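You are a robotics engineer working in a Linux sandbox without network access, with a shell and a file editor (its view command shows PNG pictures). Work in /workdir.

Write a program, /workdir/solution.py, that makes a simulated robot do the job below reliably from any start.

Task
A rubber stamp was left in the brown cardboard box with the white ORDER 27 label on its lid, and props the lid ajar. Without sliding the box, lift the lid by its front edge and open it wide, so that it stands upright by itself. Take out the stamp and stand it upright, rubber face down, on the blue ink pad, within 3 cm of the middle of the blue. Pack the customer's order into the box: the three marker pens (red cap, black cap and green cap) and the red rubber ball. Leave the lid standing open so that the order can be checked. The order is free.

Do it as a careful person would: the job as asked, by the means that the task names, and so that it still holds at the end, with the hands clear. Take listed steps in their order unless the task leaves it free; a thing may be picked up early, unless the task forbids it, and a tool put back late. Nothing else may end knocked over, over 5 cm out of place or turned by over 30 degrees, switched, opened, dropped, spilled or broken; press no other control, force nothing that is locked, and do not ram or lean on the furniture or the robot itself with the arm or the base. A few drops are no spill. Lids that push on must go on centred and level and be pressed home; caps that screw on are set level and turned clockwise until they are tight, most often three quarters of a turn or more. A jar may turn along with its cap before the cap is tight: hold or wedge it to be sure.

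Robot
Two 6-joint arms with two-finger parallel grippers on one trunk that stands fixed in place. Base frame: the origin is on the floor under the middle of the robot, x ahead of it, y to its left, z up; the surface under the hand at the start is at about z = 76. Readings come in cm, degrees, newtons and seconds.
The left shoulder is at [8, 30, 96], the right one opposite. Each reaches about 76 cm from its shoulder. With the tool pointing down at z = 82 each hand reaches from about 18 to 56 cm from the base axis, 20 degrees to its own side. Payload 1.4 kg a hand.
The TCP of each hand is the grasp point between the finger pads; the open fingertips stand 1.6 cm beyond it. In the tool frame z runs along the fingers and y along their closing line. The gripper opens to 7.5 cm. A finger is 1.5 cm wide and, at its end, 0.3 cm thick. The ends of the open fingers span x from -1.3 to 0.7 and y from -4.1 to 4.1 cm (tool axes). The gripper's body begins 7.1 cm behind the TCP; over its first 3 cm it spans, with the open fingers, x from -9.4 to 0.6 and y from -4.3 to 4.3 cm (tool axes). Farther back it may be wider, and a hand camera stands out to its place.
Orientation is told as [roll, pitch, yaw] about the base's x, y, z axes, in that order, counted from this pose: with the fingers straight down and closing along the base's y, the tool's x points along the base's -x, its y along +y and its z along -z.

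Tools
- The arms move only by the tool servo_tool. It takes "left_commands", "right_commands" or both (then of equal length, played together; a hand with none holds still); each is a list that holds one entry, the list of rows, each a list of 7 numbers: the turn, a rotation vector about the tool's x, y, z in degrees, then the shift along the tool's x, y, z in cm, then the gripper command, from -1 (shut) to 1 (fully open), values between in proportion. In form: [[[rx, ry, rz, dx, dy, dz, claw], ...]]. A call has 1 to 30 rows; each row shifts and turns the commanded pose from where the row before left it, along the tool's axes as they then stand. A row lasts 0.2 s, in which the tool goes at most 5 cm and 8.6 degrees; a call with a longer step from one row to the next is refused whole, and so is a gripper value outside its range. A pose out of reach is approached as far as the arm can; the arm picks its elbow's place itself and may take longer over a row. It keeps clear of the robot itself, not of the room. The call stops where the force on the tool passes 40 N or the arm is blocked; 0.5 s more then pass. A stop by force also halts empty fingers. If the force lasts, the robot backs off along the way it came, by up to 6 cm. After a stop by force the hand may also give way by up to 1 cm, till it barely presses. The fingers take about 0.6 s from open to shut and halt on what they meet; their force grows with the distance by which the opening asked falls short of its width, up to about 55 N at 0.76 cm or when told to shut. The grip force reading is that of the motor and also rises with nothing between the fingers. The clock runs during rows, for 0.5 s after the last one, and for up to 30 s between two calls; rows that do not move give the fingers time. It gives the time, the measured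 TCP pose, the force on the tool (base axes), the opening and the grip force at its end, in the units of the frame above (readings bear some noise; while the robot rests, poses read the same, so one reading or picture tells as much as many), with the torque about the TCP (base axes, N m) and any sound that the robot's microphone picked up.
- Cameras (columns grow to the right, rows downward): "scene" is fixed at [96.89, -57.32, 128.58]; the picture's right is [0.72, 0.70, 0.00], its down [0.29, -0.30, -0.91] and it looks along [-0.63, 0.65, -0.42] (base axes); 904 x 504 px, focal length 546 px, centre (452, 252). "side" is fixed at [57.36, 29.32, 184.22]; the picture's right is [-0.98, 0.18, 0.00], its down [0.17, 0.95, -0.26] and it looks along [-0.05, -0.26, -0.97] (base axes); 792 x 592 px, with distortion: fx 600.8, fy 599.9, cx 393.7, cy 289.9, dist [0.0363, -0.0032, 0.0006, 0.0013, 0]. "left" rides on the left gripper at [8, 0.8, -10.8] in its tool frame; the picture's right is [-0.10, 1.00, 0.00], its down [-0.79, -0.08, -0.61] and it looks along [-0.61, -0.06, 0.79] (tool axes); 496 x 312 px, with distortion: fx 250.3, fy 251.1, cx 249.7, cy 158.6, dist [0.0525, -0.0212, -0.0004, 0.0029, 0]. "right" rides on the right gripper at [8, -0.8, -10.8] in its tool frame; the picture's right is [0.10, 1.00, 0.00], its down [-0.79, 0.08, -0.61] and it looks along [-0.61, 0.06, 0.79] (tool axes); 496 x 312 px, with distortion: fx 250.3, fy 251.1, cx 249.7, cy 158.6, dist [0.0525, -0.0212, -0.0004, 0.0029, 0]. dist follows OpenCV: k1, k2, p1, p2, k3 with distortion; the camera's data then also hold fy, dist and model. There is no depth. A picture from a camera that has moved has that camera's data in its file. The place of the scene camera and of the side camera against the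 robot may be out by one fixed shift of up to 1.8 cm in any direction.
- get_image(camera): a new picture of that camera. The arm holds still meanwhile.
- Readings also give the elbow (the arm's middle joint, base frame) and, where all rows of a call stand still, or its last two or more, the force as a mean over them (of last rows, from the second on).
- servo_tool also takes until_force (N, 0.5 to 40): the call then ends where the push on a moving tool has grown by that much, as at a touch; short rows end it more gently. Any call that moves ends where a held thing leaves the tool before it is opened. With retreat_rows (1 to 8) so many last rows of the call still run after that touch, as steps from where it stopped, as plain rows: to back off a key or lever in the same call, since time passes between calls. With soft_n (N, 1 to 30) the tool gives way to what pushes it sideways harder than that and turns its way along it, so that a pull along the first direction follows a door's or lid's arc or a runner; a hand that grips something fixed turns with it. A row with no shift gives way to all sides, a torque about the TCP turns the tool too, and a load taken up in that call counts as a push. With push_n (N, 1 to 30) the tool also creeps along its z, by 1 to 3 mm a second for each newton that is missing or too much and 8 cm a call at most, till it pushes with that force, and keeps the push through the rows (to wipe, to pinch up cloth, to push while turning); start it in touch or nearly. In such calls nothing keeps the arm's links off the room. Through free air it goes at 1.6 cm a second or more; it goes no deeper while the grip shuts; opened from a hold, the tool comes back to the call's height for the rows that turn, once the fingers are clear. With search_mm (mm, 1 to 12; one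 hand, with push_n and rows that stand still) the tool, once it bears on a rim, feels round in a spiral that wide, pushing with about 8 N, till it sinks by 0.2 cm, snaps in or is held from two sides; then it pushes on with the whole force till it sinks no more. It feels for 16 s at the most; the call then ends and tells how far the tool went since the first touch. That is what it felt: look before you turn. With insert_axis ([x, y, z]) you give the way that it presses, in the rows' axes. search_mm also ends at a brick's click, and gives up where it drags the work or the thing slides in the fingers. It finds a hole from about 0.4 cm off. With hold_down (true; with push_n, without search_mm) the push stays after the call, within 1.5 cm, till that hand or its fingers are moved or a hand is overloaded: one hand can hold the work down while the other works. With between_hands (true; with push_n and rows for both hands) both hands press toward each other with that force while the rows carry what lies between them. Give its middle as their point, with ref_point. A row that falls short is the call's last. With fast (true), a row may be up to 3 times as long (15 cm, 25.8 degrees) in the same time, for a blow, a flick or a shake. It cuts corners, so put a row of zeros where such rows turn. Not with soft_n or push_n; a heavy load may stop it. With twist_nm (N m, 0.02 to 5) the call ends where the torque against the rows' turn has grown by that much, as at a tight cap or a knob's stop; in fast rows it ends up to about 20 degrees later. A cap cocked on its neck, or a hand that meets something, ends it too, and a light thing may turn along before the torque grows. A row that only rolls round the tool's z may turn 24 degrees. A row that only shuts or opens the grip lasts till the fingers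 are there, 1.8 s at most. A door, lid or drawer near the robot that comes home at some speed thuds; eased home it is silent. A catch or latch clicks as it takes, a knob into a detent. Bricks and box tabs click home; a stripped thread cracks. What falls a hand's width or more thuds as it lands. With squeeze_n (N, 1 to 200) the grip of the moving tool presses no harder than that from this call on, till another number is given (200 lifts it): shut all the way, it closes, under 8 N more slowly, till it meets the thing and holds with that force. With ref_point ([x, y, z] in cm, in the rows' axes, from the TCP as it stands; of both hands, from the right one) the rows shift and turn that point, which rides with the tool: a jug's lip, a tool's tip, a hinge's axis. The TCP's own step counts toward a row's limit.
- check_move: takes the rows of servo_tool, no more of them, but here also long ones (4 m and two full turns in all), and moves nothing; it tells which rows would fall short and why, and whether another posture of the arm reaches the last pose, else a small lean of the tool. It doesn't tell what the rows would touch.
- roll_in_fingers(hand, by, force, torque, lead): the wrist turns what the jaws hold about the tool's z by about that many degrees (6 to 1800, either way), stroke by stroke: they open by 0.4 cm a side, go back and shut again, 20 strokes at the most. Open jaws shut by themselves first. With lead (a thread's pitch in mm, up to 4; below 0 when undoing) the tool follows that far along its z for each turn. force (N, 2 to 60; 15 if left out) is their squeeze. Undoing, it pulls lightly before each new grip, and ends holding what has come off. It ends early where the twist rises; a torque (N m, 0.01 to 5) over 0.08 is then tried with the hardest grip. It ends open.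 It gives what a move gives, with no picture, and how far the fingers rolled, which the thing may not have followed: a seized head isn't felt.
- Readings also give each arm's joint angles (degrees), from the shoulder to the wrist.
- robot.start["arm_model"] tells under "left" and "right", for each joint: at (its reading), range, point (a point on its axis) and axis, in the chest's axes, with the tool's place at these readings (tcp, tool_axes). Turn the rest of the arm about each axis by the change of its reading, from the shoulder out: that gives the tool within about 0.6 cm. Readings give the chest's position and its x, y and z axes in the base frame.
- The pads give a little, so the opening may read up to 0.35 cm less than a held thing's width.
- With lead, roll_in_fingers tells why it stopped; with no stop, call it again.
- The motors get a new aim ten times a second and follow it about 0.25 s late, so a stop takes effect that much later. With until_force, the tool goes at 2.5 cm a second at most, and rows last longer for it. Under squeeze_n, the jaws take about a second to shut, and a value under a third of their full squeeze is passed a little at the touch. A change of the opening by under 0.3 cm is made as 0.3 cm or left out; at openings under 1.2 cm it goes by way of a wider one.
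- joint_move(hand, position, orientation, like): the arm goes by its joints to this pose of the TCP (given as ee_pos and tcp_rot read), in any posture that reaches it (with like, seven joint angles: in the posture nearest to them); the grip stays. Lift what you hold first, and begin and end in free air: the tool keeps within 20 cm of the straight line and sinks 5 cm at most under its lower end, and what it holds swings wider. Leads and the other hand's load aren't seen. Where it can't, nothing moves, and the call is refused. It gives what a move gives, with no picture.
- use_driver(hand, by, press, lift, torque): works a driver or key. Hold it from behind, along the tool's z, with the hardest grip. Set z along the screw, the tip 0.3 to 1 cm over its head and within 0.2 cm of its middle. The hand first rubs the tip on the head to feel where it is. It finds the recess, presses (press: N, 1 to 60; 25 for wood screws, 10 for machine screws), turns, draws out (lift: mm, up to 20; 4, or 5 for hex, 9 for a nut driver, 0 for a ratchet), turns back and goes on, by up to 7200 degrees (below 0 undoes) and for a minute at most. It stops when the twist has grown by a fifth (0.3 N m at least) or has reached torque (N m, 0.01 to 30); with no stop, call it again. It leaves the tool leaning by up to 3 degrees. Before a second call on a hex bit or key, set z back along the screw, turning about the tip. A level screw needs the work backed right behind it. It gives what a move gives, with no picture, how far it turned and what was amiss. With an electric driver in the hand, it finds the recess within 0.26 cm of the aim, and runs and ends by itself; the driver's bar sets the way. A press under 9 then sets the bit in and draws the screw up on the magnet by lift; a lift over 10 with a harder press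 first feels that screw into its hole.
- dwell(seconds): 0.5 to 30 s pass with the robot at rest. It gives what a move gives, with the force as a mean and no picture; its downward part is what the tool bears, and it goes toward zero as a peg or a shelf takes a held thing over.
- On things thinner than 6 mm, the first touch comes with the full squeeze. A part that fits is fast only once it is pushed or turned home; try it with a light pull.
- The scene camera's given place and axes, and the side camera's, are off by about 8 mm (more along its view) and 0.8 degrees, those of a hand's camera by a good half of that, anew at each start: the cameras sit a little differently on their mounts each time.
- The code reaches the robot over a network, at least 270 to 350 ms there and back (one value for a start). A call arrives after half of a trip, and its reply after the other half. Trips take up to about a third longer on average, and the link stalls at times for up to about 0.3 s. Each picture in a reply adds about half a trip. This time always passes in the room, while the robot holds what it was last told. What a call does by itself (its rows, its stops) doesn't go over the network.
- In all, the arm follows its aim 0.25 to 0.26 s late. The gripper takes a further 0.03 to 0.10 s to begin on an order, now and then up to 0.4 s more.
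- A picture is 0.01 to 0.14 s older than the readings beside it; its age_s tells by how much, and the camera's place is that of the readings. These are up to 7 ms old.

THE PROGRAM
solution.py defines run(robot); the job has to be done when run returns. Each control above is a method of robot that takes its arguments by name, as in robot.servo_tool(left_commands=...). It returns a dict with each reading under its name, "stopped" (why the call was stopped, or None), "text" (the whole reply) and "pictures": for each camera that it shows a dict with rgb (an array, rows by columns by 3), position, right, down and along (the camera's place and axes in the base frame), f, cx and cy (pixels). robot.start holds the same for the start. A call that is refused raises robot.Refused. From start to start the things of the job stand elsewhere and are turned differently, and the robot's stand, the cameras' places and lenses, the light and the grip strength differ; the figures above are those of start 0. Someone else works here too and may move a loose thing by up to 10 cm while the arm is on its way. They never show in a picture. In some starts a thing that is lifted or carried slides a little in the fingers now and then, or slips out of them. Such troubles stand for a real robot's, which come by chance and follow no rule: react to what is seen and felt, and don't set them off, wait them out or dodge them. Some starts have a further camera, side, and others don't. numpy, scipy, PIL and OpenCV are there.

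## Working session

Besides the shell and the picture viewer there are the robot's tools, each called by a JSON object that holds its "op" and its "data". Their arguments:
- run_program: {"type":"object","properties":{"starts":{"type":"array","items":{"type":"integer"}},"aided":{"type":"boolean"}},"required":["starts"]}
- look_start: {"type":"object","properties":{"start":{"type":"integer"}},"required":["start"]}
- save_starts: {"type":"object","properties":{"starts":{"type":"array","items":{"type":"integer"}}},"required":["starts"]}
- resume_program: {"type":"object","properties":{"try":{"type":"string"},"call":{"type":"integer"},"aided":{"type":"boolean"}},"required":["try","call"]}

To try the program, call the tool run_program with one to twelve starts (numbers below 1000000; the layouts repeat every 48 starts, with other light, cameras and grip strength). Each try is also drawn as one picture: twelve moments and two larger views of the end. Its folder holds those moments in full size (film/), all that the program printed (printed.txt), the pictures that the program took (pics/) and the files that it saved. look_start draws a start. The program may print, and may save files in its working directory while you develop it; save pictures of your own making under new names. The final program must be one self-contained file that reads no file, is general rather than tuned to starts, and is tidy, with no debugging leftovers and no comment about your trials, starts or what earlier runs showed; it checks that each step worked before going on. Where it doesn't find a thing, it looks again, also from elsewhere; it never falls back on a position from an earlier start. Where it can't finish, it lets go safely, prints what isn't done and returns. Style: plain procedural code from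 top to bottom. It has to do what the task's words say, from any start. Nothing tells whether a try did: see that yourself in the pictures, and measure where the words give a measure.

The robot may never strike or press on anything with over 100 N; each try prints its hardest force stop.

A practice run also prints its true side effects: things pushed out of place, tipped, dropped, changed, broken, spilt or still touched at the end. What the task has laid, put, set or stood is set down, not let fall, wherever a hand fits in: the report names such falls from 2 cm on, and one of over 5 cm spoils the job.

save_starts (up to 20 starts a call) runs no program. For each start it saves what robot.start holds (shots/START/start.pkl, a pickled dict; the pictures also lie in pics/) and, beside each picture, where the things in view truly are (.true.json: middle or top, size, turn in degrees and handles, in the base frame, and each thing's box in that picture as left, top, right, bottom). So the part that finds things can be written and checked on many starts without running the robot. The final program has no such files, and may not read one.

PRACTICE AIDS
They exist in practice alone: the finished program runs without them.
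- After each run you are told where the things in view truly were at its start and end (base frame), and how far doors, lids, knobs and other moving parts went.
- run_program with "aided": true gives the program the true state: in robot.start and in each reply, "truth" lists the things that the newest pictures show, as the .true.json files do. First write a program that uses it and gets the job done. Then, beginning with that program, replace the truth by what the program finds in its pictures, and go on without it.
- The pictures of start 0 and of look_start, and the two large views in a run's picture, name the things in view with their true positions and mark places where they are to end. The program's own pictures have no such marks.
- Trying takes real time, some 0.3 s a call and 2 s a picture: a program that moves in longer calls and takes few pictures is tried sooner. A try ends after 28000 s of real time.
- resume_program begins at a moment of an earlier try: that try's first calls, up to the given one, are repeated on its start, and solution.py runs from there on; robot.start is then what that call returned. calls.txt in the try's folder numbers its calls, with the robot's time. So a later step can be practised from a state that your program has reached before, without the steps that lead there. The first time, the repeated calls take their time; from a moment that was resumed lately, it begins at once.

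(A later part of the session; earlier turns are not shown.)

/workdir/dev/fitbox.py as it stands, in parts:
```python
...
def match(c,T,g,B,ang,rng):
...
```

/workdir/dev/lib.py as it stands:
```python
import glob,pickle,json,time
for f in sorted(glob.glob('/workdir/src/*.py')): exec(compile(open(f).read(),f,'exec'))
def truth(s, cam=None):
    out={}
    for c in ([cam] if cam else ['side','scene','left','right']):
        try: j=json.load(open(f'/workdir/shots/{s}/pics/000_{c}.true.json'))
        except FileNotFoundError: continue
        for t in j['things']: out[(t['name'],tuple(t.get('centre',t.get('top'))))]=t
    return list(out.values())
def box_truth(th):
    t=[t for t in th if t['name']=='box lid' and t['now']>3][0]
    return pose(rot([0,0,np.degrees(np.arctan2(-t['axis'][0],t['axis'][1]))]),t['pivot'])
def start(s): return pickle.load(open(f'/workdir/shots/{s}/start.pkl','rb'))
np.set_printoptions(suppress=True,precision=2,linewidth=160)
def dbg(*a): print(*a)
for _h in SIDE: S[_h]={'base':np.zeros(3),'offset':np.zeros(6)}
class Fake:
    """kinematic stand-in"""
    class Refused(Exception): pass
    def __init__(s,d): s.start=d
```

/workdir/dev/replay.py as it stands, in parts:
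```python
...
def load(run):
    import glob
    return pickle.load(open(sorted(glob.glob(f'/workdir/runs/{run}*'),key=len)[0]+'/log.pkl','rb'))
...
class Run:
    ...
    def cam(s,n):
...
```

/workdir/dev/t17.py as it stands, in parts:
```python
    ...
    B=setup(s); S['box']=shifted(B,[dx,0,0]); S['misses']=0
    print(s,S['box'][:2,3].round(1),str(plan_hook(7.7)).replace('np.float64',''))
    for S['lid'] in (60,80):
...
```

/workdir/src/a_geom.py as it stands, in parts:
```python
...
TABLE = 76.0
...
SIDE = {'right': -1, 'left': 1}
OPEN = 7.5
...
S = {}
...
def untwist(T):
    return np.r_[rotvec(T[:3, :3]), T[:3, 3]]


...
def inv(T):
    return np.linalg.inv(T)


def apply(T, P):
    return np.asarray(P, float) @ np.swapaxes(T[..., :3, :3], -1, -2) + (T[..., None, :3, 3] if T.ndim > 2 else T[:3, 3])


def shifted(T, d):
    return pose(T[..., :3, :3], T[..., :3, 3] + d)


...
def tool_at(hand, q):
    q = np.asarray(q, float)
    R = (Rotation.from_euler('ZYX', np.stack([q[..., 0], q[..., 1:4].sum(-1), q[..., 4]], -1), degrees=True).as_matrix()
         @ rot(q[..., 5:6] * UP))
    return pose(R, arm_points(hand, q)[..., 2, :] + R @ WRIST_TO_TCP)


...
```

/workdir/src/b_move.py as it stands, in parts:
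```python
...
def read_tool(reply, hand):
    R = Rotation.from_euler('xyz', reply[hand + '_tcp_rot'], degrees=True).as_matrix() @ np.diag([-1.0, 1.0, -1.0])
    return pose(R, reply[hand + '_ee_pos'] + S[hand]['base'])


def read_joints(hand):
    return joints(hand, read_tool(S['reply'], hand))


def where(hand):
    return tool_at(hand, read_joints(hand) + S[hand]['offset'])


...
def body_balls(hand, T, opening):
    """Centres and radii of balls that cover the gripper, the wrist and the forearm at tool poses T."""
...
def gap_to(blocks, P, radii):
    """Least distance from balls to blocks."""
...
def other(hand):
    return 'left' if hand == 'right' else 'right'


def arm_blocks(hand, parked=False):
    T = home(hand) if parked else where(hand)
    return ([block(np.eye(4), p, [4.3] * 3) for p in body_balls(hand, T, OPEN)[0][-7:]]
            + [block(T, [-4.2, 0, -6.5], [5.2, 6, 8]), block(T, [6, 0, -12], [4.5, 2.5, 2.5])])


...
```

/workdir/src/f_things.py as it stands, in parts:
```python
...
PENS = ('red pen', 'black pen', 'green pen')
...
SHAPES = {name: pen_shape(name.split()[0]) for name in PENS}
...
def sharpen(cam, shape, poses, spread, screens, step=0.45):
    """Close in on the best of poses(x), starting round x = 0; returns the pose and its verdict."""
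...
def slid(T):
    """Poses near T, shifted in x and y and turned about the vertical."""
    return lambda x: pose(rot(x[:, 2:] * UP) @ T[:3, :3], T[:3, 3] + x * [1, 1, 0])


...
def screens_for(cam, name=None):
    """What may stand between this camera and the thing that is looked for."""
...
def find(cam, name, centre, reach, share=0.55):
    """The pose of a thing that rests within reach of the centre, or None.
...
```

```bash
cd /workdir; cat > dev/t19.py <<'E'
# height of a pen in the last close look before each grasp, with z free
exec(open('/workdir/dev/replay.py').read())
import sys,re,glob,os
def dbg(*a): pass
for d in sorted(glob.glob('/workdir/runs/01[68]_*')):
    run=os.path.basename(d); lines=open(d+'/out.txt').read().split('\n'); R=None
    last=None; name=None
    for l in lines:
        m=re.match(r'\[(\d+) \d+s\] plan (\w+ pen|ball|stamp) (\w+)',l)
        if m: name,hand=m.group(2),m.group(3)
        m=re.match(r'\[(\d+) \d+s\] find (\w+ pen|ball|stamp) (\w+)',l)
        if m and m.group(2)==name: last=int(m.group(1))
        m=re.match(r'\[(\d+) \d+s\] closed (\S+)',l)
        if m and name in PENS:
            R=R or Run(run); c=R.cam(last); T0=S['things'][name]; T=find(c,name,T0[:3,3],2.5,.4)
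            if T is None: continue
            eye_=c['T'][:3,3]; out=[]
            def poses(x):
                P=slid(T)(x[:,:3]); s=(T[:3,3]-eye_); 
                return shifted(P, x[:,3:]*s/s[2])
            for k in range(2):
                T2,v=sharpen(c,SHAPES[name],poses,(.2,.2,2,.6),screens_for(c,name),.3); out.append(round(T2[2,3]-T[2,3],2))
            print(run,last,name,hand,'closed',m.group(2),'dz',out,'h %.1f'%(eye_[2]-T[2,3]),'q5 %.0f q6 %.0f'%tuple(c['q'][4:]),np.round(v,2),flush=True)
E
OMP_NUM_THREADS=1 python dev/t19.py 2>&1 | sed 's/np.float64//g'
```

```text
016_start49 152 red pen right closed 1.56 dz [(0.55), (0.54)] h 11.7 q5 16 q6 46 [1.7 1.  1.  1. ]
016_start49 177 black pen right closed 1.66 dz [(-0.36), (-0.38)] h 10.5 q5 -7 q6 -26 [1.69 1.   0.99 1.  ]
016_start49 199 green pen right closed 1.56 dz [(-0.21), (-0.2)] h 12.5 q5 -1 q6 -6 [1.63 1.   0.93 1.  ]
016_start56 131 red pen right closed 1.57 dz [(-0.53), (-0.53)] h 5.5 q5 37 q6 53 [1.57 1.   0.87 1.  ]
016_start56 171 black pen left closed 1.67 dz [(0.06), (0.06)] h 5.6 q5 -40 q6 -62 [1.57 1.   0.87 1.  ]
016_start56 194 green pen right closed 1.54 dz [(0.24), (0.27)] h 6.8 q5 11 q6 9 [1.59 1.   0.89 1.  ]
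016_start62 150 red pen right closed 1.57 dz [(0.75), (0.76)] h 10.4 q5 18 q6 42 [1.68 1.   0.98 1.  ]
016_start62 175 black pen right closed 1.87 dz [(0.49), (0.44)] h 5.9 q5 -24 q6 -29 [1.67 1.   0.97 1.  ]
016_start62 197 black pen right closed 1.58 dz [(-0.49), (-0.47)] h 8.7 q5 -20 q6 -34 [1.7 1.  1.  1. ]
016_start62 219 green pen right closed 1.57 dz [(0.43), (0.46)] h 9.0 q5 -7 q6 -9 [1.65 1.   0.96 1.  ]
016_start66 136 red pen right closed 1.56 dz [(0.32), (0.27)] h 7.2 q5 29 q6 47 [1.6 1.  0.9 1. ]
016_start66 164 black pen right closed 1.87 dz [(0.91), (0.92)] h 5.9 q5 -19 q6 -20 [1.64 1.   0.95 0.98]
016_start66 189 green pen right closed 1.58 dz [(0.53), (0.51)] h 10.2 q5 -3 q6 3 [1.65 1.   0.96 0.96]
016_start66 215 green pen right closed 1.54 dz [(0.57), (-0.06)] h 7.9 q5 -5 q6 3 [1.52 1.   0.82 1.  ]
016_start69 155 red pen right closed 1.57 dz [(0.06), (0.11)] h 8.2 q5 26 q6 53 [1.6 1.  0.9 1. ]
016_start69 183 black pen right closed 1.63 dz [(0.85), (0.85)] h 6.5 q5 -16 q6 -18 [1.69 1.   0.99 1.  ]
016_start69 207 green pen right closed 1.57 dz [(-0.37), (-0.39)] h 7.2 q5 3 q6 3 [1.57 1.   0.87 1.  ]
016_start71 135 red pen right closed 1.56 dz [(1.0), (1.01)] h 8.9 q5 27 q6 48 [1.65 1.   0.95 1.  ]
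016_start71 161 black pen right closed 1.88 dz [(0.76), (0.94)] h 5.6 q5 -18 q6 -22 [1.69 1.   0.99 1.  ]
016_start71 183 green pen right closed 1.56 dz [(0.44), (0.46)] h 8.1 q5 2 q6 1 [1.62 1.   0.92 1.  ]
016_start72 149 red pen right closed 1.58 dz [(0.87), (0.91)] h 10.3 q5 20 q6 44 [1.65 1.   0.95 1.  ]
016_start72 177 black pen right closed 1.66 dz [(0.78), (0.83)] h 6.3 q5 -20 q6 -26 [1.65 1.   0.95 1.  ]
016_start72 200 green pen right closed 1.58 dz [(0.13), (-0.01)] h 10.5 q5 -6 q6 -6 [1.61 1.   0.92 0.99]
016_start79 157 red pen right closed 1.58 dz [(1.0), (1.01)] h 10.1 q5 19 q6 47 [1.66 1.   0.96 1.  ]
016_start79 184 black pen right closed 1.86 dz [(0.58), (0.56)] h 5.7 q5 -21 q6 -23 [1.63 1.   1.   0.8 ]
016_start79 202 black pen left closed 1.57 dz [(0.06), (0.05)] h 15.8 q5 1 q6 92 [1.7 1.  1.  1. ]
016_start79 226 black pen right closed 1.57 dz [(0.32), (0.34)] h 9.0 q5 -20 q6 -30 [1.64 1.   0.94 1.  ]
016_start79 249 green pen right closed 1.57 dz [(-0.06), (0.13)] h 6.8 q5 -2 q6 -1 [1.5 1.  0.8 1. ]
016_start81 147 red pen left closed 1.57 dz [(0.82), (0.53)] h 5.5 q5 -14 q6 -18 [1.58 1.   0.88 1.  ]
016_start81 172 black pen left closed 1.89 dz [(0.52), (0.43)] h 5.7 q5 -42 q6 -93 [1.69 1.   0.99 1.  ]
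016_start81 196 green pen right closed 1.57 dz [(-0.07), (-0.06)] h 7.1 q5 9 q6 8 [1.52 1.   0.82 1.  ]
018_start50 122 red pen right closed 1.6 dz [(0.84), (0.81)] h 12.3 q5 16 q6 56 [1.7 1.  1.  1. ]
018_start50 149 black pen right closed 1.57 dz [(0.04), (0.05)] h 10.5 q5 -6 q6 -20 [1.68 1.   0.98 1.  ]
018_start50 172 green pen right closed 1.57 dz [(-0.09), (-0.08)] h 13.3 q5 -1 q6 0 [1.65 1.   0.95 1.  ]
018_start51 121 red pen right closed 1.57 dz [(0.47), (0.47)] h 7.4 q5 29 q6 56 [1.61 1.   0.91 1.  ]
018_start51 145 black pen left closed 1.36 dz [(-0.01), (-0.03)] h 9.1 q5 -35 q6 -90 [1.67 1.   0.97 1.  ]
018_start51 178 green pen right closed 1.57 dz [(0.24), (0.28)] h 9.5 q5 -0 q6 11 [1.61 1.   0.92 0.99]
018_start51 205 black pen left closed 0.0 dz [(0.0), (-0.05)] h 11.2 q5 -25 q6 -87 [1.6  0.93 0.94 1.  ]
018_start51 225 black pen left closed 0.0 dz [(-1.36), (-1.52)] h 10.6 q5 -27 q6 -82 [1.54 0.93 0.88 1.  ]
018_start51 247 black pen left closed 0.0 dz [(0.23), (0.14)] h 10.6 q5 22 q6 107 [1.7 1.  1.  1. ]
018_start52 140 red pen right closed 1.6 dz [(0.91), (0.93)] h 14.7 q5 7 q6 47 [1.7 1.  1.  1. ]
018_start52 173 black pen right closed 1.57 dz [(0.12), (0.08)] h 11.9 q5 -4 q6 -24 [1.64 1.   0.94 1.  ]
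018_start52 197 green pen right closed 1.57 dz [(0.21), (0.26)] h 13.1 q5 1 q6 -8 [1.66 1.   0.96 1.  ]
018_start64 128 red pen left closed 1.54 dz [(0.28), (0.28)] h 6.3 q5 -22 q6 -25 [1.6 1.  0.9 1. ]
018_start64 154 black pen left closed 1.54 dz [(0.41), (0.42)] h 7.7 q5 -37 q6 -90 [1.68 1.   0.98 1.  ]
018_start64 178 green pen right closed 1.57 dz [(-0.05), (0.01)] h 11.5 q5 3 q6 10 [1.64 1.   0.94 1.  ]
018_start65 156 red pen right closed 1.58 dz [(0.73), (1.15)] h 10.0 q5 19 q6 54 [1.7 1.  1.  1. ]
018_start65 182 black pen right closed 1.58 dz [(0.45), (0.4)] h 7.2 q5 -15 q6 -18 [1.65 1.   0.95 1.  ]
018_start65 205 green pen right closed 1.55 dz [(0.05), (0.29)] h 10.6 q5 -1 q6 3 [1.62 1.   0.92 1.  ]
018_start67 121 red pen right closed 1.6 dz [(0.61), (0.6)] h 11.7 q5 18 q6 51 [1.7 1.  1.  1. ]
018_start67 150 black pen right closed 1.57 dz [(-0.25), (-0.2)] h 9.4 q5 -6 q6 -22 [1.69 1.   0.99 1.  ]
018_start67 173 green pen right closed 1.57 dz [(0.04), (0.15)] h 12.0 q5 2 q6 -1 [1.65 1.   0.95 1.  ]
018_start74 236 black pen right closed 1.87 dz [(0.95), (0.95)] h 6.0 q5 -21 q6 -29 [1.69 1.   0.99 1.  ]
018_start74 266 green pen right closed 1.55 dz [(0.07), (0.06)] h 8.9 q5 -2 q6 -7 [1.65 1.   0.96 1.  ]
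018_start74 382 black pen left closed 0.0 dz [(-0.38), (-0.37)] h 14.0 q5 -6 q6 -87 [1.62 1.   0.92 1.  ]
018_start74 436 black pen left closed 1.47 dz [(0.17), (0.17)] h 14.8 q5 4 q6 87 [1.7 1.  1.  1. ]
018_start74 464 black pen right closed 1.57 dz [(-0.27), (-0.27)] h 8.0 q5 -30 q6 -50 [1.65 1.   0.95 1.  ]
018_start76 120 red pen right closed 1.58 dz [(0.66), (0.66)] h 14.0 q5 6 q6 55 [1.7 1.  1.  1. ]
018_start76 142 black pen right closed 1.58 dz [(-0.08), (-0.17)] h 12.6 q5 -3 q6 -16 [1.62 0.96 0.94 1.  ]
018_start76 169 green pen right closed 1.58 dz [(0.27), (0.26)] h 14.4 q5 -2 q6 -19 [1.7 1.  1.  1. ]
018_start87 210 black pen right closed 1.77 dz [(0.47), (0.39)] h 5.2 q5 -16 q6 -18 [1.7 1.  1.  1. ]
018_start87 233 green pen right closed 1.51 dz [(0.17), (0.28)] h 9.1 q5 4 q6 4 [1.58 1.   0.91 0.93]
018_start87 277 red pen left closed 1.59 dz [(0.24), (0.22)] h 15.5 q5 -1 q6 -16 [1.65 0.93 1.   1.  ]
018_start87 302 red pen right closed 1.57 dz [(-0.23), (-0.23)] h 7.7 q5 -4 q6 -5 [1.67 1.   0.97 1.  ]
018_start93 222 black pen left closed 1.56 dz [(0.62), (0.63)] h 5.6 q5 -44 q6 -92 [1.69 1.   0.99 1.  ]
018_start93 246 green pen right closed 1.56 dz [(0.3), (0.28)] h 7.1 q5 8 q6 9 [1.6  1.   0.94 0.89]
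```

```bash
cd /workdir; cat > dev/t20.py <<'E'
# tool pose at closing on pens
exec(open('/workdir/dev/replay.py').read())
import sys,re,glob,os
def dbg(*a): pass
for d in sorted(glob.glob('/workdir/runs/'+sys.argv[1])):
    run=os.path.basename(d); lines=open(d+'/out.txt').read().split('\n'); R=None
    last=None; name=None
    for l in lines:
        m=re.match(r'\[(\d+) \d+s\] plan (\w+ pen|ball|stamp) (\w+)',l)
        if m: name,hand=m.group(2),m.group(3)
        m=re.match(r'\[(\d+) \d+s\] find (\w+ pen|ball|stamp) (\w+)',l)
        if m and m.group(2)==name: last=int(m.group(1))
        m=re.match(r'\[(\d+) \d+s\] closed (\S+)',l)
        if m and name in PENS:
            R=R or Run(run); c=R.cam(last); T0=S['things'][name]; T=find(c,name,T0[:3,3],2.5,.4)
            n=int(m.group(1)); o=[]
            for k in (n-2,n-1):
                S['reply']=R.L[k][2]; W=where(hand); o.append(apply(W,[[0.7,0,1.65],[-0.6,0,1.65]])[:,2].min()-TABLE)
            G=inv(W)@(T if T is not None else T0)
            print(run,n,name,hand,'closed',m.group(2),'tips %.2f %.2f'%tuple(o),'lean %.0f tilt %.0f'%(np.degrees(np.arcsin(W[2,1])),np.degrees(np.arccos(-W[2,2]))),'pen in tool',G[:3,3].round(1),'q',read_joints(hand).round(0),'off',S[hand]['offset'].round(1),flush=True)
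E
OMP_NUM_THREADS=1 python dev/t20.py '018_*' 2>&1 | sed 's/np.float64//g'
```

```text
018_start50 125 red pen right closed 1.6 tips 0.17 0.18 lean 0 tilt 20 pen in tool [-0.2 -0.2  1.2] q [55. 62. 55. 50. 15. 55.] off [-0.   0.1  0.3  0.9  1.7  0.2]
018_start50 151 black pen right closed 1.57 tips 0.65 0.67 lean -7 tilt 30 pen in tool [-1.2  0.2  2.4] q [ 47.  64.  53.  32.  -5. -19.] off [-0.   0.1  0.3  0.9  1.7  0.2]
018_start50 175 green pen right closed 1.57 tips 0.43 0.51 lean -0 tilt 15 pen in tool [-1.  -0.   1.7] q [  0.  24. 123.  16.  -1.   1.] off [-0.   0.1  0.3  0.9  1.7  0.2]
018_start51 124 red pen right closed 1.57 tips 0.35 0.33 lean 5 tilt 40 pen in tool [-0.4  0.2  1.9] q [57. 66. 52. 36. 29. 58.] off [ 0.7 -0.1  0.5  0.1  2.1 -2.7]
018_start51 148 black pen left closed 1.36 tips 0.47 0.67 lean -6 tilt 35 pen in tool [-0.9  0.4  2.4] q [-25.  42.  92.  32. -36. -89.] off [ 0.4  1.   0.4  6.6  1.2 -1.1]
018_start51 181 green pen right closed 1.57 tips 0.28 0.13 lean 3 tilt 30 pen in tool [-0.1 -0.   1.2] q [  6.  27. 125.  -2.  -1.  10.] off [ 0.7 -0.1  0.5  0.1  2.1 -2.7]
018_start51 210 black pen left closed 0.0 tips 0.61 1.31 lean -7 tilt 25 pen in tool [0.4 0.4 2.2] q [-20.  46.  80.  37. -24. -83.] off [ 0.4  1.   0.4  6.6  1.2 -1.1]
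018_start51 231 black pen left closed 0.0 tips 0.59 1.32 lean -6 tilt 27 pen in tool [1.8 0.6 1.5] q [-18.  49.  76.  39. -27. -84.] off [ 0.4  1.   0.4  6.6  1.2 -1.1]
018_start51 250 black pen left closed 0.0 tips 0.46 1.31 lean 3 tilt 23 pen in tool [ 0.3 -0.4  2.2] q [-11.  54.  65.  55.  22. 105.] off [ 0.4  1.   0.4  6.6  1.2 -1.1]
018_start52 142 red pen right closed 1.6 tips 0.25 0.10 lean -1 tilt 7 pen in tool [-0.3  0.   1. ] q [49. 61. 57. 57.  6. 48.] off [-0.5  0.1  0.3 -0.1 -0.6  1.3]
018_start52 176 black pen right closed 1.57 tips 0.29 0.15 lean -5 tilt 22 pen in tool [-0.5 -0.2  1.3] q [ 45.  67.  46.  44.  -3. -22.] off [-0.5  0.1  0.3 -0.1 -0.6  1.3]
018_start52 199 green pen right closed 1.57 tips 0.42 0.45 lean -3 tilt 17 pen in tool [ 0.2 -0.1  1.3] q [ -6.  26. 121.  16.   1.  -8.] off [-0.5  0.1  0.3 -0.1 -0.6  1.3]
018_start64 130 red pen left closed 1.54 tips 0.36 0.52 lean -1 tilt 43 pen in tool [0.6 0.3 1.2] q [-17.  18. 145. -25. -20. -23.] off [ 0.4  0.2  0.3  2.7  0.3 -1. ]
018_start64 158 black pen left closed 1.54 tips 0.35 0.56 lean -2 tilt 37 pen in tool [-0.8  0.2  2.4] q [-25.  50.  79.  47. -38. -90.] off [ 0.4  0.2  0.3  2.7  0.3 -1. ]
018_start64 180 green pen right closed 1.57 tips 0.46 0.44 lean -1 tilt 22 pen in tool [ 0.4 -0.   1.3] q [  8.  31. 113.  13.   3.   9.] off [ 0.4 -0.1  0.6  0.3  1.4 -1.2]
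018_start65 158 red pen right closed 1.58 tips 0.63 0.41 lean 4 tilt 29 pen in tool [-0.2 -0.3  1.6] q [51. 63. 55. 41. 18. 51.] off [ 0.6 -0.1  0.2 -1.   1.5 -2.3]
018_start65 184 black pen right closed 1.58 tips 0.39 0.28 lean -2 tilt 39 pen in tool [-2.   0.1  3. ] q [ 40.  69.  47.  28. -15. -18.] off [ 0.6 -0.1  0.2 -1.   1.5 -2.3]
018_start65 207 green pen right closed 1.55 tips 0.47 0.60 lean -0 tilt 27 pen in tool [ 0.6 -0.   1.4] q [ -0.  29. 117.   7.  -1.   3.] off [ 0.6 -0.1  0.2 -1.   1.5 -2.3]
018_start67 124 red pen right closed 1.6 tips 0.29 0.16 lean -1 tilt 21 pen in tool [0.  0.2 1.1] q [56. 63. 52. 53. 19. 53.] off [-0.3  0.5 -0.   0.4 -1.   2.8]
018_start67 152 black pen right closed 1.57 tips 0.53 0.51 lean -5 tilt 32 pen in tool [-1.2  0.4  2.3] q [ 47.  64.  55.  30.  -4. -21.] off [-0.3  0.5 -0.   0.4 -1.   2.8]
018_start67 175 green pen right closed 1.57 tips 0.33 0.33 lean -1 tilt 20 pen in tool [ 0.3 -0.   1.2] q [  2.  23. 125.  11.   2.  -1.] off [-0.3  0.5 -0.   0.4 -1.   2.8]
018_start74 238 black pen right closed 1.87 tips 0.47 0.44 lean -3 tilt 46 pen in tool [-2.1 -0.   3.9] q [ 32.  73.  43.  27. -20. -27.] off [-0.2 -0.3  0.7 -5.3 -0.4  1.2]
018_start74 271 green pen right closed 1.55 tips 0.38 0.32 lean -1 tilt 33 pen in tool [-1.3 -0.1  2.2] q [ -6.  34. 112.   6.  -2.  -7.] off [-0.2 -0.3  0.7 -5.3 -0.4  1.2]
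018_start74 385 black pen left closed 0.0 tips 0.77 1.24 lean -11 tilt 12 pen in tool [-0.   0.9  1.9] q [-21.  60.  57.  46.  -5. -87.] off [ 0.2  0.3  0.4  4.6 -0.1  1. ]
018_start74 441 black pen left closed 1.47 tips 0.76 0.96 lean 11 tilt 12 pen in tool [-0.  -0.4  1.7] q [-27.  63.  52.  48.   3.  85.] off [ 0.2  0.3  0.4  4.6 -0.1  1. ]
018_start74 466 black pen right closed 1.57 tips 0.15 0.17 lean 1 tilt 37 pen in tool [-0.4  0.2  1.5] q [ 29.  55.  73.  33. -29. -47.] off [-0.2 -0.3  0.7 -5.3 -0.4  1.2]
018_start76 122 red pen right closed 1.58 tips 0.26 0.25 lean -1 tilt 5 pen in tool [-0.1  0.2  1.1] q [11. 40. 96. 37.  6. 55.] off [-0.3  0.3  0.6  3.9 -1.1  0.3]
018_start76 148 black pen right closed 1.58 tips -0.05 -0.11 lean 0 tilt 14 pen in tool [-0.3 -0.   0.9] q [  4.  48.  82.  32.  -3. -15.] off [-0.3  0.3  0.6  3.9 -1.1  0.3]
018_start76 171 green pen right closed 1.58 tips 0.26 0.11 lean 3 tilt 3 pen in tool [-0.1 -0.2  0.9] q [-64.  22. 128.  24.  -2. -18.] off [-0.3  0.3  0.6  3.9 -1.1  0.3]
018_start87 212 black pen right closed 1.77 tips 0.44 0.35 lean -3 tilt 47 pen in tool [-0.5  0.   2.1] q [ 38.  70.  50.  13. -17. -19.] off [-1.2  0.1  0.8  2.4 -1.4 -3.3]
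018_start87 235 green pen right closed 1.51 tips 0.43 0.62 lean -2 tilt 33 pen in tool [ 1.  -0.2  1.2] q [  2.  32. 115.  -3.   4.   3.] off [-1.2  0.1  0.8  2.4 -1.4 -3.3]
018_start87 279 red pen left closed 1.59 tips 0.40 0.03 lean 0 tilt 1 pen in tool [-0.  -0.1  0.8] q [-13.  58.  65.  57.  -2. -15.] off [-0.1  0.2  0.1 -0.3  1.1  0.4]
018_start87 304 red pen right closed 1.57 tips 0.17 0.20 lean 1 tilt 36 pen in tool [-2.3 -0.2  3. ] q [43. 53. 77. 10. -6. -6.] off [-1.2  0.1  0.8  2.4 -1.4 -3.3]
018_start93 224 black pen left closed 1.56 tips 0.52 0.32 lean -1 tilt 45 pen in tool [-0.  -0.1  1.6] q [-23.  60.  64.  48. -45. -87.] off [0.1 0.4 0.1 2.7 0.2 2.4]
018_start93 248 green pen right closed 1.56 tips 0.12 0.12 lean -0 tilt 37 pen in tool [0.  0.3 1.2] q [  8.  34. 116.  -5.   7.   9.] off [-0.6 -0.2  0.4 -2.1 -1.9 -2.1]
```

```bash
cd /workdir; cat > /tmp/a.py <<'E'
exec(open('/workdir/dev/replay.py').read())
import glob,os
for d in sorted(glob.glob('/workdir/runs/01[5-8]_*')):
    R=Run(os.path.basename(d)); R.cam(sorted(R.states)[20]); rows=[]
    for i,(n,k,o) in enumerate(R.L):
        if n=='servo_tool':
            h='left' if 'left_commands' in k else 'right'; S['reply']=o
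            P,r=body_balls(h,where(h)[None],OPEN); g=gap_to(arm_blocks(other(h)),P,r)[0]
            hit='meet' in o['text']
            if hit or g<4.5: rows.append((i+1,h[0],round(g,1),'HIT' if hit else ''))
    if rows: print(os.path.basename(d),*rows[:14])
    for i,(n,k,o) in enumerate(R.L):
        if 'out of reach' in o['text'] and 'other arm' not in o['text']: print('   ',i+1,[l for l in o['text'].split('\n') if 'out of reach' in l][0][:200])
E
python /tmp/a.py | sed 's/np.float64//g; s/[(),'"'"']//g' | cut -c1-250; python - <<'E'
import cv2,glob,numpy as np
ims=[]
for s in (0,5,9,14,17,22,28,33,36,41,44,47):
    f=sorted(glob.glob(f'/workdir/shots/{s}/pics/*scene.png'))[0]
    ims.append(cv2.resize(cv2.imread(f),(400,240),interpolation=cv2.INTER_AREA))
cv2.imwrite('/workdir/dev/m.png',np.vstack([np.hstack(ims[i:i+3]) for i in range(0,12,3)]))
E
```

```text
015_start1 78 r 3.6  79 r 3.1  81 r 3.6  85 r 4.2  86 r 4.2  87 r 4.0  88 r 4.0  89 r 3.9  91 r 3.8  103 r 3.7  107 r 3.3  108 r 3.3  109 r 3.2  110 r 2.2 
015_start12 128 r 4.3 
015_start15 103 r 3.9  105 r 4.1  107 r 4.3  109 r 3.2  110 r 3.2  111 r 3.1  112 r 1.5 
015_start20 103 r 2.9  104 r 2.7  105 r 2.7  106 r 2.0  128 r 1.5  130 r 2.2  131 r 2.1  132 r 2.1  134 r 2.2  135 r 2.2  136 r 2.3 
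015_start27 125 r 1.8  127 r 1.5  129 r 1.6  130 r 1.6  131 r 1.5  132 r 1.5  133 r 1.6  134 r 1.6 
015_start30 104 r 4.3  107 r 3.5  108 r 3.4  109 r 2.1 
016_start49 128 r 3.7  129 r 3.7  130 r 2.4 
016_start56 128 r 1.4  130 r 1.8  132 r 2.4  133 r 2.4  134 r 2.2 
016_start62 118 r 0.3  120 r 2.8  121 r 2.8  123 r 0.6  124 r 0.5  125 r 0.5 
016_start71 103 r 2.9  107 r 3.3  108 r 3.3  109 r 3.0 
016_start81 125 r 1.4  127 r 1.0  129 r 1.3  130 r 1.3  133 r 1.5  135 r 0.9  137 r 1.5  138 r 1.5 Traceback (most recent call last):
  File "/tmp/a.py", line 4, in <module>
    R=Run(os.path.basename(d)); R.cam(sorted(R.states)[20]); rows=[]
  File "<string>", line 28, in __init__
FileNotFoundError: [Errno 2] No such file or directory: '/workdir/runs/017_start74/log.pkl'
```

View /workdir/dev/m.png

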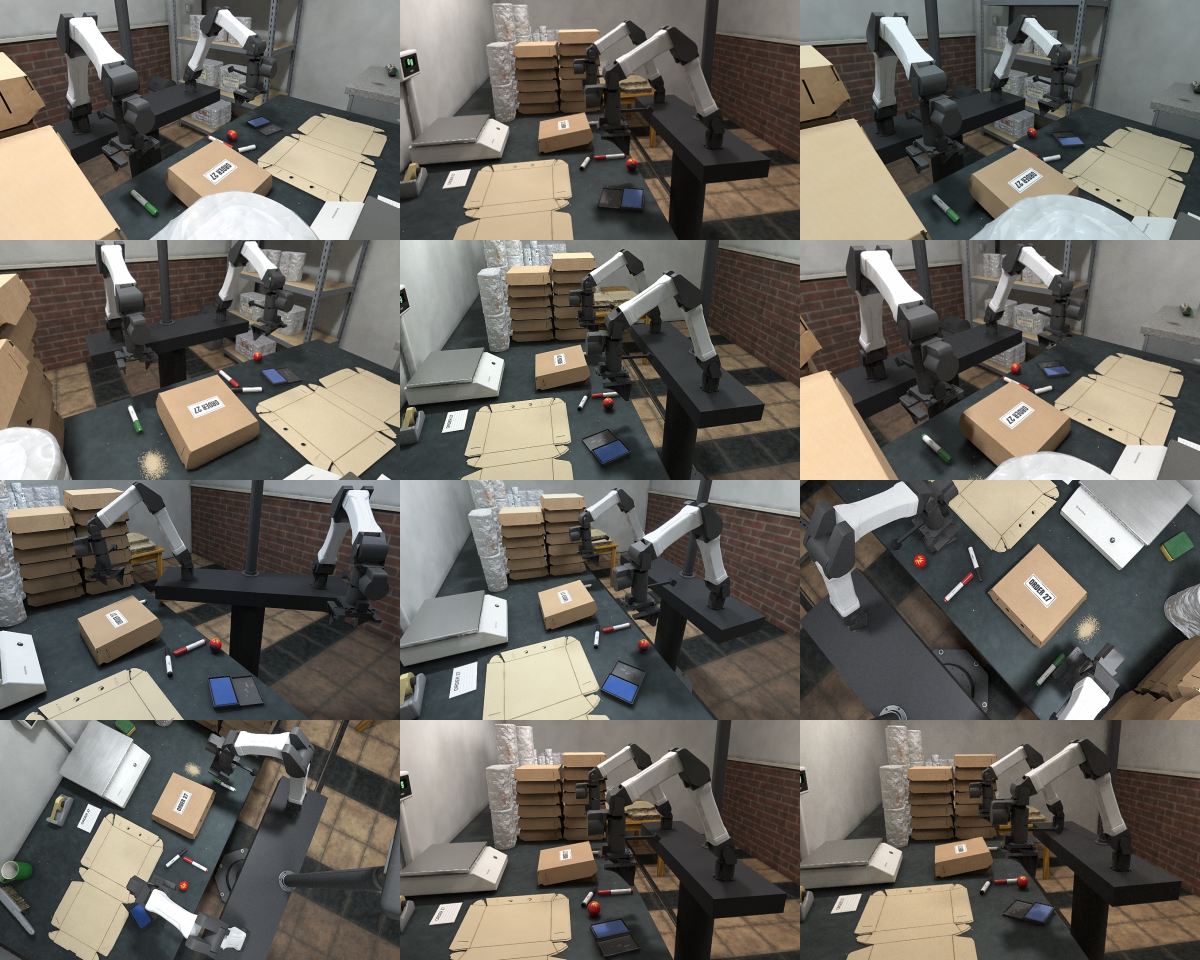

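```bash
cd /workdir; sed -i "s/01\[5-8\]_/018_/" /tmp/a.py; python /tmp/a.py | sed 's/np.float64//g; s/[(),'"'"']//g' | cut -c1-250; cat src/g_lid.py
```

```text
018_start51 117 r 1.8  119 r 2.2  120 r 2.0  122 r 1.5  123 r 2.0  124 r 2.0  125 r 1.8 
018_start52 110 r 3.1  112 r 2.7  114 r 2.6  115 r 2.6  116 r 2.6 
018_start64 117 r 1.1  119 r 1.4  121 r 2.1 
018_start65 127 r 4.1  133 r 4.0 
018_start67 93 r 4.2  96 r 4.4  97 r 4.2  98 r 2.5  118 r 4.2 
018_start87 112 r 0.7  114 r 2.8  115 r 2.8  117 r 0.7  118 r 0.6  119 r 0.8 HIT 175 r 1.6 HIT 177 r 0.8  178 r 0.9  180 r 1.0 HIT 182 r 1.0  184 l 1.0  196 r 1.6 HIT 199 l 1.4 
018_start93 115 r 3.9  119 r 3.7  120 r 3.7  121 r 2.6  143 r 1.4  145 r 1.7  146 r 1.7  148 r 2.2  149 r 2.2  152 r 1.8  154 r 1.5  156 r 1.6  157 r 1.6  160 r 1.7 
# ---------------------------------------------------------------- what is in the way

def tray_blocks():
    B, up = S['box'], TRAY_WALL / 2
    return [block(B, [TRAY_FRONT, 0, up], [0.15, TRAY_HALF, up])] + [
        block(B, [TRAY_FRONT / 2, k * TRAY_HALF, up], [-TRAY_FRONT / 2, 0.15, up]) for k in (-1, 1)]


def box_blocks():
    return tray_blocks() + [block(S['box'] @ hinge(S['lid']), [-12.2, 0, 3.2], [12.2, LID_SKIRT - 0.3, 3.0])]


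def thing_blocks(name, T):
    """Packed things count as a little thinner, since a finger may brush them."""
    if name == 'stamp':
        return [block(T, [0, 0, 0], [0, 0, 0], 1.55), block(T, [0, 0, -2.5], [0, 0, 1.5], 1.0), block(T, [0, 0, -5.3], [3.1, 1.6, 0.9])]
    if name == 'pad':
        return [block(T, [0, 0, -0.6], [5.5, 3.6, 0.75])]
    brush = S['brush'] * in_tray(T[:3, 3])
    return [block(T, [0, 0, 0], [0, 0, 0], 2.25 - brush) if name == 'ball' else block(T, [0, 0, 0], [5.9, 0, 0], 0.95 - brush)]


def scene_blocks(*without):
    """The box, the loose things, and walls round the part of the bench that is known to be free."""
    B = S['box']
    if B is None:
        return []
    y = np.r_[apply(inv(B), S['free'] + [T[:3, 3] for T in S['things'].values()])[:, 1], -21, 21]
    blocks = [block(B, [0, y.min() - 34, 30], [33, 20, 30]), block(B, [0, y.max() + 38, 30], [22, 20, 30]), block(B, [30, 0, 6], [20, 60, 6])]
    return blocks + box_blocks() + [b for name, T in S['things'].items() if name not in without for b in thing_blocks(name, T)]


def load_of(hand):
    """What the hand holds, as balls in the tool frame."""
    if S[hand]['holds'] is None:
        return None
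    balls = SHAPES[S[hand]['holds']]['balls']
    return np.c_[apply(inv(S[hand]['grip']), balls[:, :3]), balls[:, 3]]


# ---------------------------------------------------------------- opening the lid
# The open gripper lies on its side. Its lower finger lifts the front edge, then presses the inside of the lid
# back to the stop, from where the fold springs back to about upright.

LID_RAISED, LIFTED, LID_UPRIGHT, LID_WELL_BACK = 55.0, 68.0, 82.0, 89.0
LID_INSIDE = np.array([-20.3, 0.0, 6.4])


def finger_pose(B, heading, tilt, roll, point, depth):
    """Tool pose with the inner face of the lower finger at a point of the box frame, depth cm from its tip."""
    R = B[:3, :3] @ tool_axes(heading, tilt, roll)
    return pose(R, apply(B, point) - R @ [0.0, -np.sign(R[2, 1]) * OPEN / 2, 1.6 - depth])


def hook_pose(B, hook, angle, depth, drop=0.0):
    along, *axes = hook
    return finger_pose(B, *axes, apply(hinge(angle), LID_EDGE + [0, along, 0]) - drop * UP, depth)


def push_pose(B, hook, angle):
    along, *axes = hook
    return finger_pose(B, *axes, apply(hinge(angle), LID_INSIDE + [0, along, 0]), 0.0)


def hook_depth(angle):
    """The tray's wall leaves the fingertip little room until it is above it; after a miss it goes a little deeper."""
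    return np.interp(angle, [14, 25, 68], [0.9, 1.6, 2.3]) + 0.15 * min(S['misses'], 3)


def lift_path(B, hook, first, last, step):
    angles = np.linspace(first, last, int(np.ceil((last - first) / step)) + 1)
    return np.array([hook_pose(B, hook, a, hook_depth(a)) for a in angles])


def plan_hook(angle):
    """The hand, the way of hooking and the way of pushing that open the lid widest with room to spare."""
    B, plans, loose = S['box'], [], [b for name, T in S['things'].items() for b in thing_blocks(name, T)]
    for hand, along, roll in itertools.product(SIDE, (-7.5, -4, 0, 4, 7.5), (-90, 90)):
        hooks, pushes = [], []
        for heading, tilt in itertools.product((-20, -10, 0, 10, 20), (68, 72, 76)):
            hook = along, heading, tilt, roll
            path = np.concatenate([[hook_pose(B, hook, angle, -5, -0.5)], lift_path(B, hook, angle, LIFTED, 15)])
            room, clear = slack(hand, path).min(), clearance(hand, path[:2], OPEN, loose).min()
            if room > 2 and clear > 0.3:
                hooks.append((min(room, 10) / 4 + 2 * min(clear, 1.5) - abs(heading) / 8 - abs(tilt - 76) / 5, hook))
        for heading, tilt in itertools.product((-20, -10, 0, 10, 20), (76, 82, 88, 94)) if hooks else ():
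            push, angles = (along, heading, tilt, roll), np.arange(76, LID_WIDE + 0.1)
            reached = angles[slack(hand, np.array([push_pose(B, push, a) for a in angles])) > 2]
            if len(reached):
                pushes.append((reached.max() - abs(heading) / 30 - abs(tilt - 80) / 30, push, reached.max()))
        if pushes:
            plans.append((max(hooks)[0] + max(pushes)[0] - abs(along) / 6, hand, max(hooks)[1]) + max(pushes)[1:])
    if not plans:
        raise Trouble('the front edge of the lid is out of reach')
    return max(plans)[1:]


def lid_angle(cams, low=0, high=100):
    """The lid's angle that the pictures support best."""
    angles = np.arange(low, high, 0.5)
    T, evidence = np.array([S['box'] @ hinge(a) for a in angles]), 0
    for cam in cams:
        screens = tray_blocks() + [b for hand in SIDE if hand != cam['hand'] for b in arm_blocks(hand)]
        _, share, marked, colour = judge(cam, SHAPES['lid'], T, 0.4, screens)
        evidence = evidence + share * (marked - 0.5) + 0.3 * colour
    return angles[np.convolve(evidence, [1, 2, 1], 'same').argmax()]


def box_from_close(hand, angle):
    """The box as this hand's camera finds it from where the hand is now."""
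    cam = look(hand)
    fit = fit_box(cam, S['box'], box_wire(angle, 0.4), 0.7, 1.2)
    dbg('close', fit and (fit['count'], round(fit['share'], 2), untwist(inv(cam['T']) @ fit['T'])))
    if fit is None or fit['share'] < 0.62 or fit['count'] < 50:
        raise Trouble('the box is not where it was')
    return cam['T'] @ inv(fit['T']) @ S['box']


def hook_and_lift(hand, hook, angle):
    """Get the lower finger under the front edge and raise it; returns the box frame as seen from close."""
    B = S['box']
    travel(hand, hook_pose(B, hook, angle, -5, -0.5))
    for depth in (-1.4, hook_depth(angle)):
        if angle < 20:
            B = box_from_close(hand, angle)
        goal = hook_pose(B, hook, angle, depth, 0.6 if angle < 20 else 1.2)
        rebase(hand)
        must(glide(hand, goal, 0.5))
        settle(hand, goal, (0.15, 0.5, 0.3), 3)
    if angle < 14:
        must(follow(hand, lift_path(B, hook, angle - 1.5, 20, 1.0)))
        risen = lid_angle([look(hand)], 3, 26)
        dbg('risen', risen)
        if risen < 15:
            S['misses'] += 1
            glide(hand, hook_pose(B, hook, 20, -5))
            raise Trouble('the finger has missed the edge of the lid')
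        angle = 22
    must(follow(hand, lift_path(B, hook, angle - 2, LIFTED, 2.0)))
    return B


def swing_lid():
    hand, hook, push, widest = plan_hook(S['lid'])
    dbg('hook', hand, hook, push, widest)
    set_fingers(hand, OPEN)
    B = hook_and_lift(hand, hook, S['lid'])
    must(glide(hand, push_pose(B, push, LIFTED), 0.8))
    must(follow(hand, [push_pose(B, push, a) for a in np.linspace(LIFTED, widest, int(widest - LIFTED) // 2 + 2)]))
    wait(2)
    S['lid'] = widest - 12
    must(glide(hand, push_pose(B, push, max(widest - 16, LIFTED)), 0.5))
    must(glide(hand, shifted(aimed(hand), -13 * B[:3, 0])))
    return hand


def nudge_path(hand, along, heading, tilt):
    """Tool poses in which the shut fingertips come up to the edge of the raised lid and take it back, as far as they reach."""
    B, angles = S['box'], np.arange(LID_WIDE, min(S['lid'] - 7, 86), -2.0)[::-1]
    R = B[:3, :3] @ tool_axes(heading, tilt, 0)
    path = pose(R, [apply(B @ hinge(a), LID_EDGE + [0, along, 0]) - R @ [-0.7, 0, 1.5] for a in angles])
    path = np.concatenate([shifted(path[:1], -5 * B[:3, 0]), path])
    return path[np.minimum.accumulate(slack(hand, path)) > 0]


def nudge_lid():
    """Push a lid that has not stayed well back by its edge, which is nearer than its inside."""
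    def merit(way):
        path, (hand, along, heading, tilt) = nudge_path(*way), way
        return 6 * len(path) + slack(hand, path).min(initial=8) / 2 - abs(along) / 3 - abs(heading) / 10 - abs(tilt - 80) / 10
    way = max(itertools.product(SIDE, (-8.5, -4, 0, 4, 8.5), (-20, -10, 0, 10, 20), (80, 88, 96)), key=merit)
    hand, path = way[0], nudge_path(*way)
    if len(path) < 4:
        raise Trouble('the edge of the raised lid is out of reach')
    dbg('nudge', way, len(path), slack(hand, path).min())
    park(other(hand))
    set_fingers(hand, 0, squeeze_n=20)
    travel(hand, path[0])
    must(glide(hand, path[1], 0.8))
    settle(hand, path[1], 0.3, 2)
    must(follow(hand, path[2:]))
    wait(2)
    must(glide(hand, path[0], 0.8))
    return hand


def check_lid(hand):
    """Measure the lid's angle with the fixed cameras and a hand camera."""
    B = S['box']
    points = np.vstack([apply(B @ hinge(a), SHAPES['lid']['outline'][::4, :3]) for a in (S['lid'], 45)])
    S['lid'] = lid_angle([view(hand, apply(B, [-7, 0, 16]), points, (34, 48))] + [look(name) for name in S['fixed']])
    dbg('lid', S['lid'])


def leave_lid(hand):
    """Draw a hand that is within the lid's swing straight back out of it."""
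    wait(1)
    x, y, z = (inv(S['box']) @ where(hand))[:3, 3]
    if abs(y) < LID_SKIRT + 3 and np.hypot(x, z) < 29:
        rebase(hand)
        glide(hand, shifted(where(hand), -min(x + np.sqrt(29 ** 2 - z ** 2), 20) * S['box'][:3, 0]), 0.8)


def open_lid():
    nudges = 0
    for _ in range(7):
        step = swing_lid if S['lid'] < LID_RAISED else nudge_lid
        nudges += step is nudge_lid
        if not attempt(lambda: check_lid(step())):
            for hand in SIDE:
                attempt(leave_lid, hand)
            recover()
            relocate_box()
        if S['lid'] >= (LID_WELL_BACK if nudges < 2 else LID_UPRIGHT):
            return
    if S['lid'] < 75:
        raise Trouble('the lid does not stay open')
```

```bash
cd /workdir; cat > /tmp/a.py <<'E'
exec(open('/workdir/dev/replay.py').read())
import glob,os
for d in sorted(glob.glob('/workdir/runs/018_*')):
    R=Run(os.path.basename(d)); rows=[]
    for n in sorted(R.states)[2:]:
        name=R.pics[n][1]
        if name in SIDE:
            S.clear(); S.update(pickle.loads(R.states[n])); S['reply']=R.pics[n][3]
            m=untwist(inv(tool_at(name,S[name]['goal']))@read_tool(S['reply'],name)); dz=(read_tool(S['reply'],name)-tool_at(name,S[name]['goal']))[2,3]
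            rows.append((np.linalg.norm(m[3:]),np.linalg.norm(m[:3]),dz))
    rows=np.array(rows); print(os.path.basename(d),len(rows),'cm',np.percentile(rows[:,0],[50,90,100]).round(1),'deg',np.percentile(rows[:,1],[50,90,100]).round(1),'dz',np.percentile(rows[:,2],[0,10,50,90,100]).round(1))
E
python /tmp/a.py; python - <<'E'
import pickle
st,log=pickle.load(open('/workdir/runs/018_start51/log.pkl','rb'))
for c in range(147,156):
    n,k,o=log[c-1]; print(c,n,list(k),o.get('left_ee_pos'),o.get('left_tcp_rot'),o.get('left_wrist_force'))
E
```

```text
018_start50 54 cm [0.2 0.6 0.9] deg [0.4 1.  1.9] dz [-0.8 -0.3 -0.   0.2  0.6]
018_start51 69 cm [0.3 0.6 0.8] deg [0.5 0.9 1.3] dz [-0.8 -0.5 -0.   0.2  0.7]
018_start52 62 cm [0.2 0.5 1. ] deg [0.4 0.6 1.6] dz [-0.9 -0.2  0.   0.3  0.6]
018_start64 56 cm [0.2 0.4 0.9] deg [0.4 0.7 1. ] dz [-0.8 -0.2 -0.   0.2  0.5]
018_start65 63 cm [0.3 0.5 1.2] deg [0.5 1.1 1.4] dz [-1.1 -0.4 -0.1  0.3  0.6]
018_start67 55 cm [0.2 0.5 1.2] deg [0.5 0.9 1.7] dz [-0.9 -0.4 -0.   0.2  0.4]
018_start74 149 cm [0.2 0.5 1.9] deg [0.4 0.9 2.3] dz [-0.8 -0.3  0.   0.2  1.7]
018_start76 52 cm [0.2 0.4 0.7] deg [0.5 0.8 1.6] dz [-0.3 -0.2  0.   0.2  0.6]
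018_start87 88 cm [0.3 0.7 1.8] deg [0.4 0.9 2. ] dz [-1.7 -0.4 -0.1  0.2  1.1]
018_start93 109 cm [0.3 0.6 1. ] deg [0.4 0.9 1.8] dz [-0.9 -0.3 -0.   0.3  0.8]
147 servo_tool ['left_commands'] [50.87, 15.41, 80.09] [-15.7, -34.5, 72.4] [-5.2, 3.5, 0.2]
148 servo_tool ['left_commands', 'squeeze_n'] [51.09, 15.33, 80.3] [-16.1, -34.8, 72.8] [-1.6, 1.0, 2.4]
149 servo_tool ['left_commands'] [51.25, 15.3, 80.84] [-16.5, -35.1, 73.1] [-0.9, 1.7, -0.2]
150 dwell ['seconds'] [51.25, 15.3, 80.85] [-16.5, -35.1, 73.1] [-0.3, 0.9, -1.2]
151 dwell ['seconds'] [51.26, 15.3, 80.85] [-16.5, -35.1, 73.1] [0.5, 0.6, -0.4]
152 servo_tool ['left_commands'] [51.2, 15.32, 80.84] [-16.3, -35.1, 73.0] [-0.8, 1.8, 0.0]
153 servo_tool ['left_commands'] [48.65, 11.65, 86.31] [-16.3, -34.4, 72.7] [0.4, 0.6, -2.7]
154 servo_tool ['right_commands'] [48.66, 11.64, 86.33] [-16.4, -34.4, 72.7] [0.1, 0.4, -1.2]
155 servo_tool ['left_commands'] [30.41, 32.79, 98.06] [2.3, -17.9, -1.8] [4.4, -1.3, 2.1]
```

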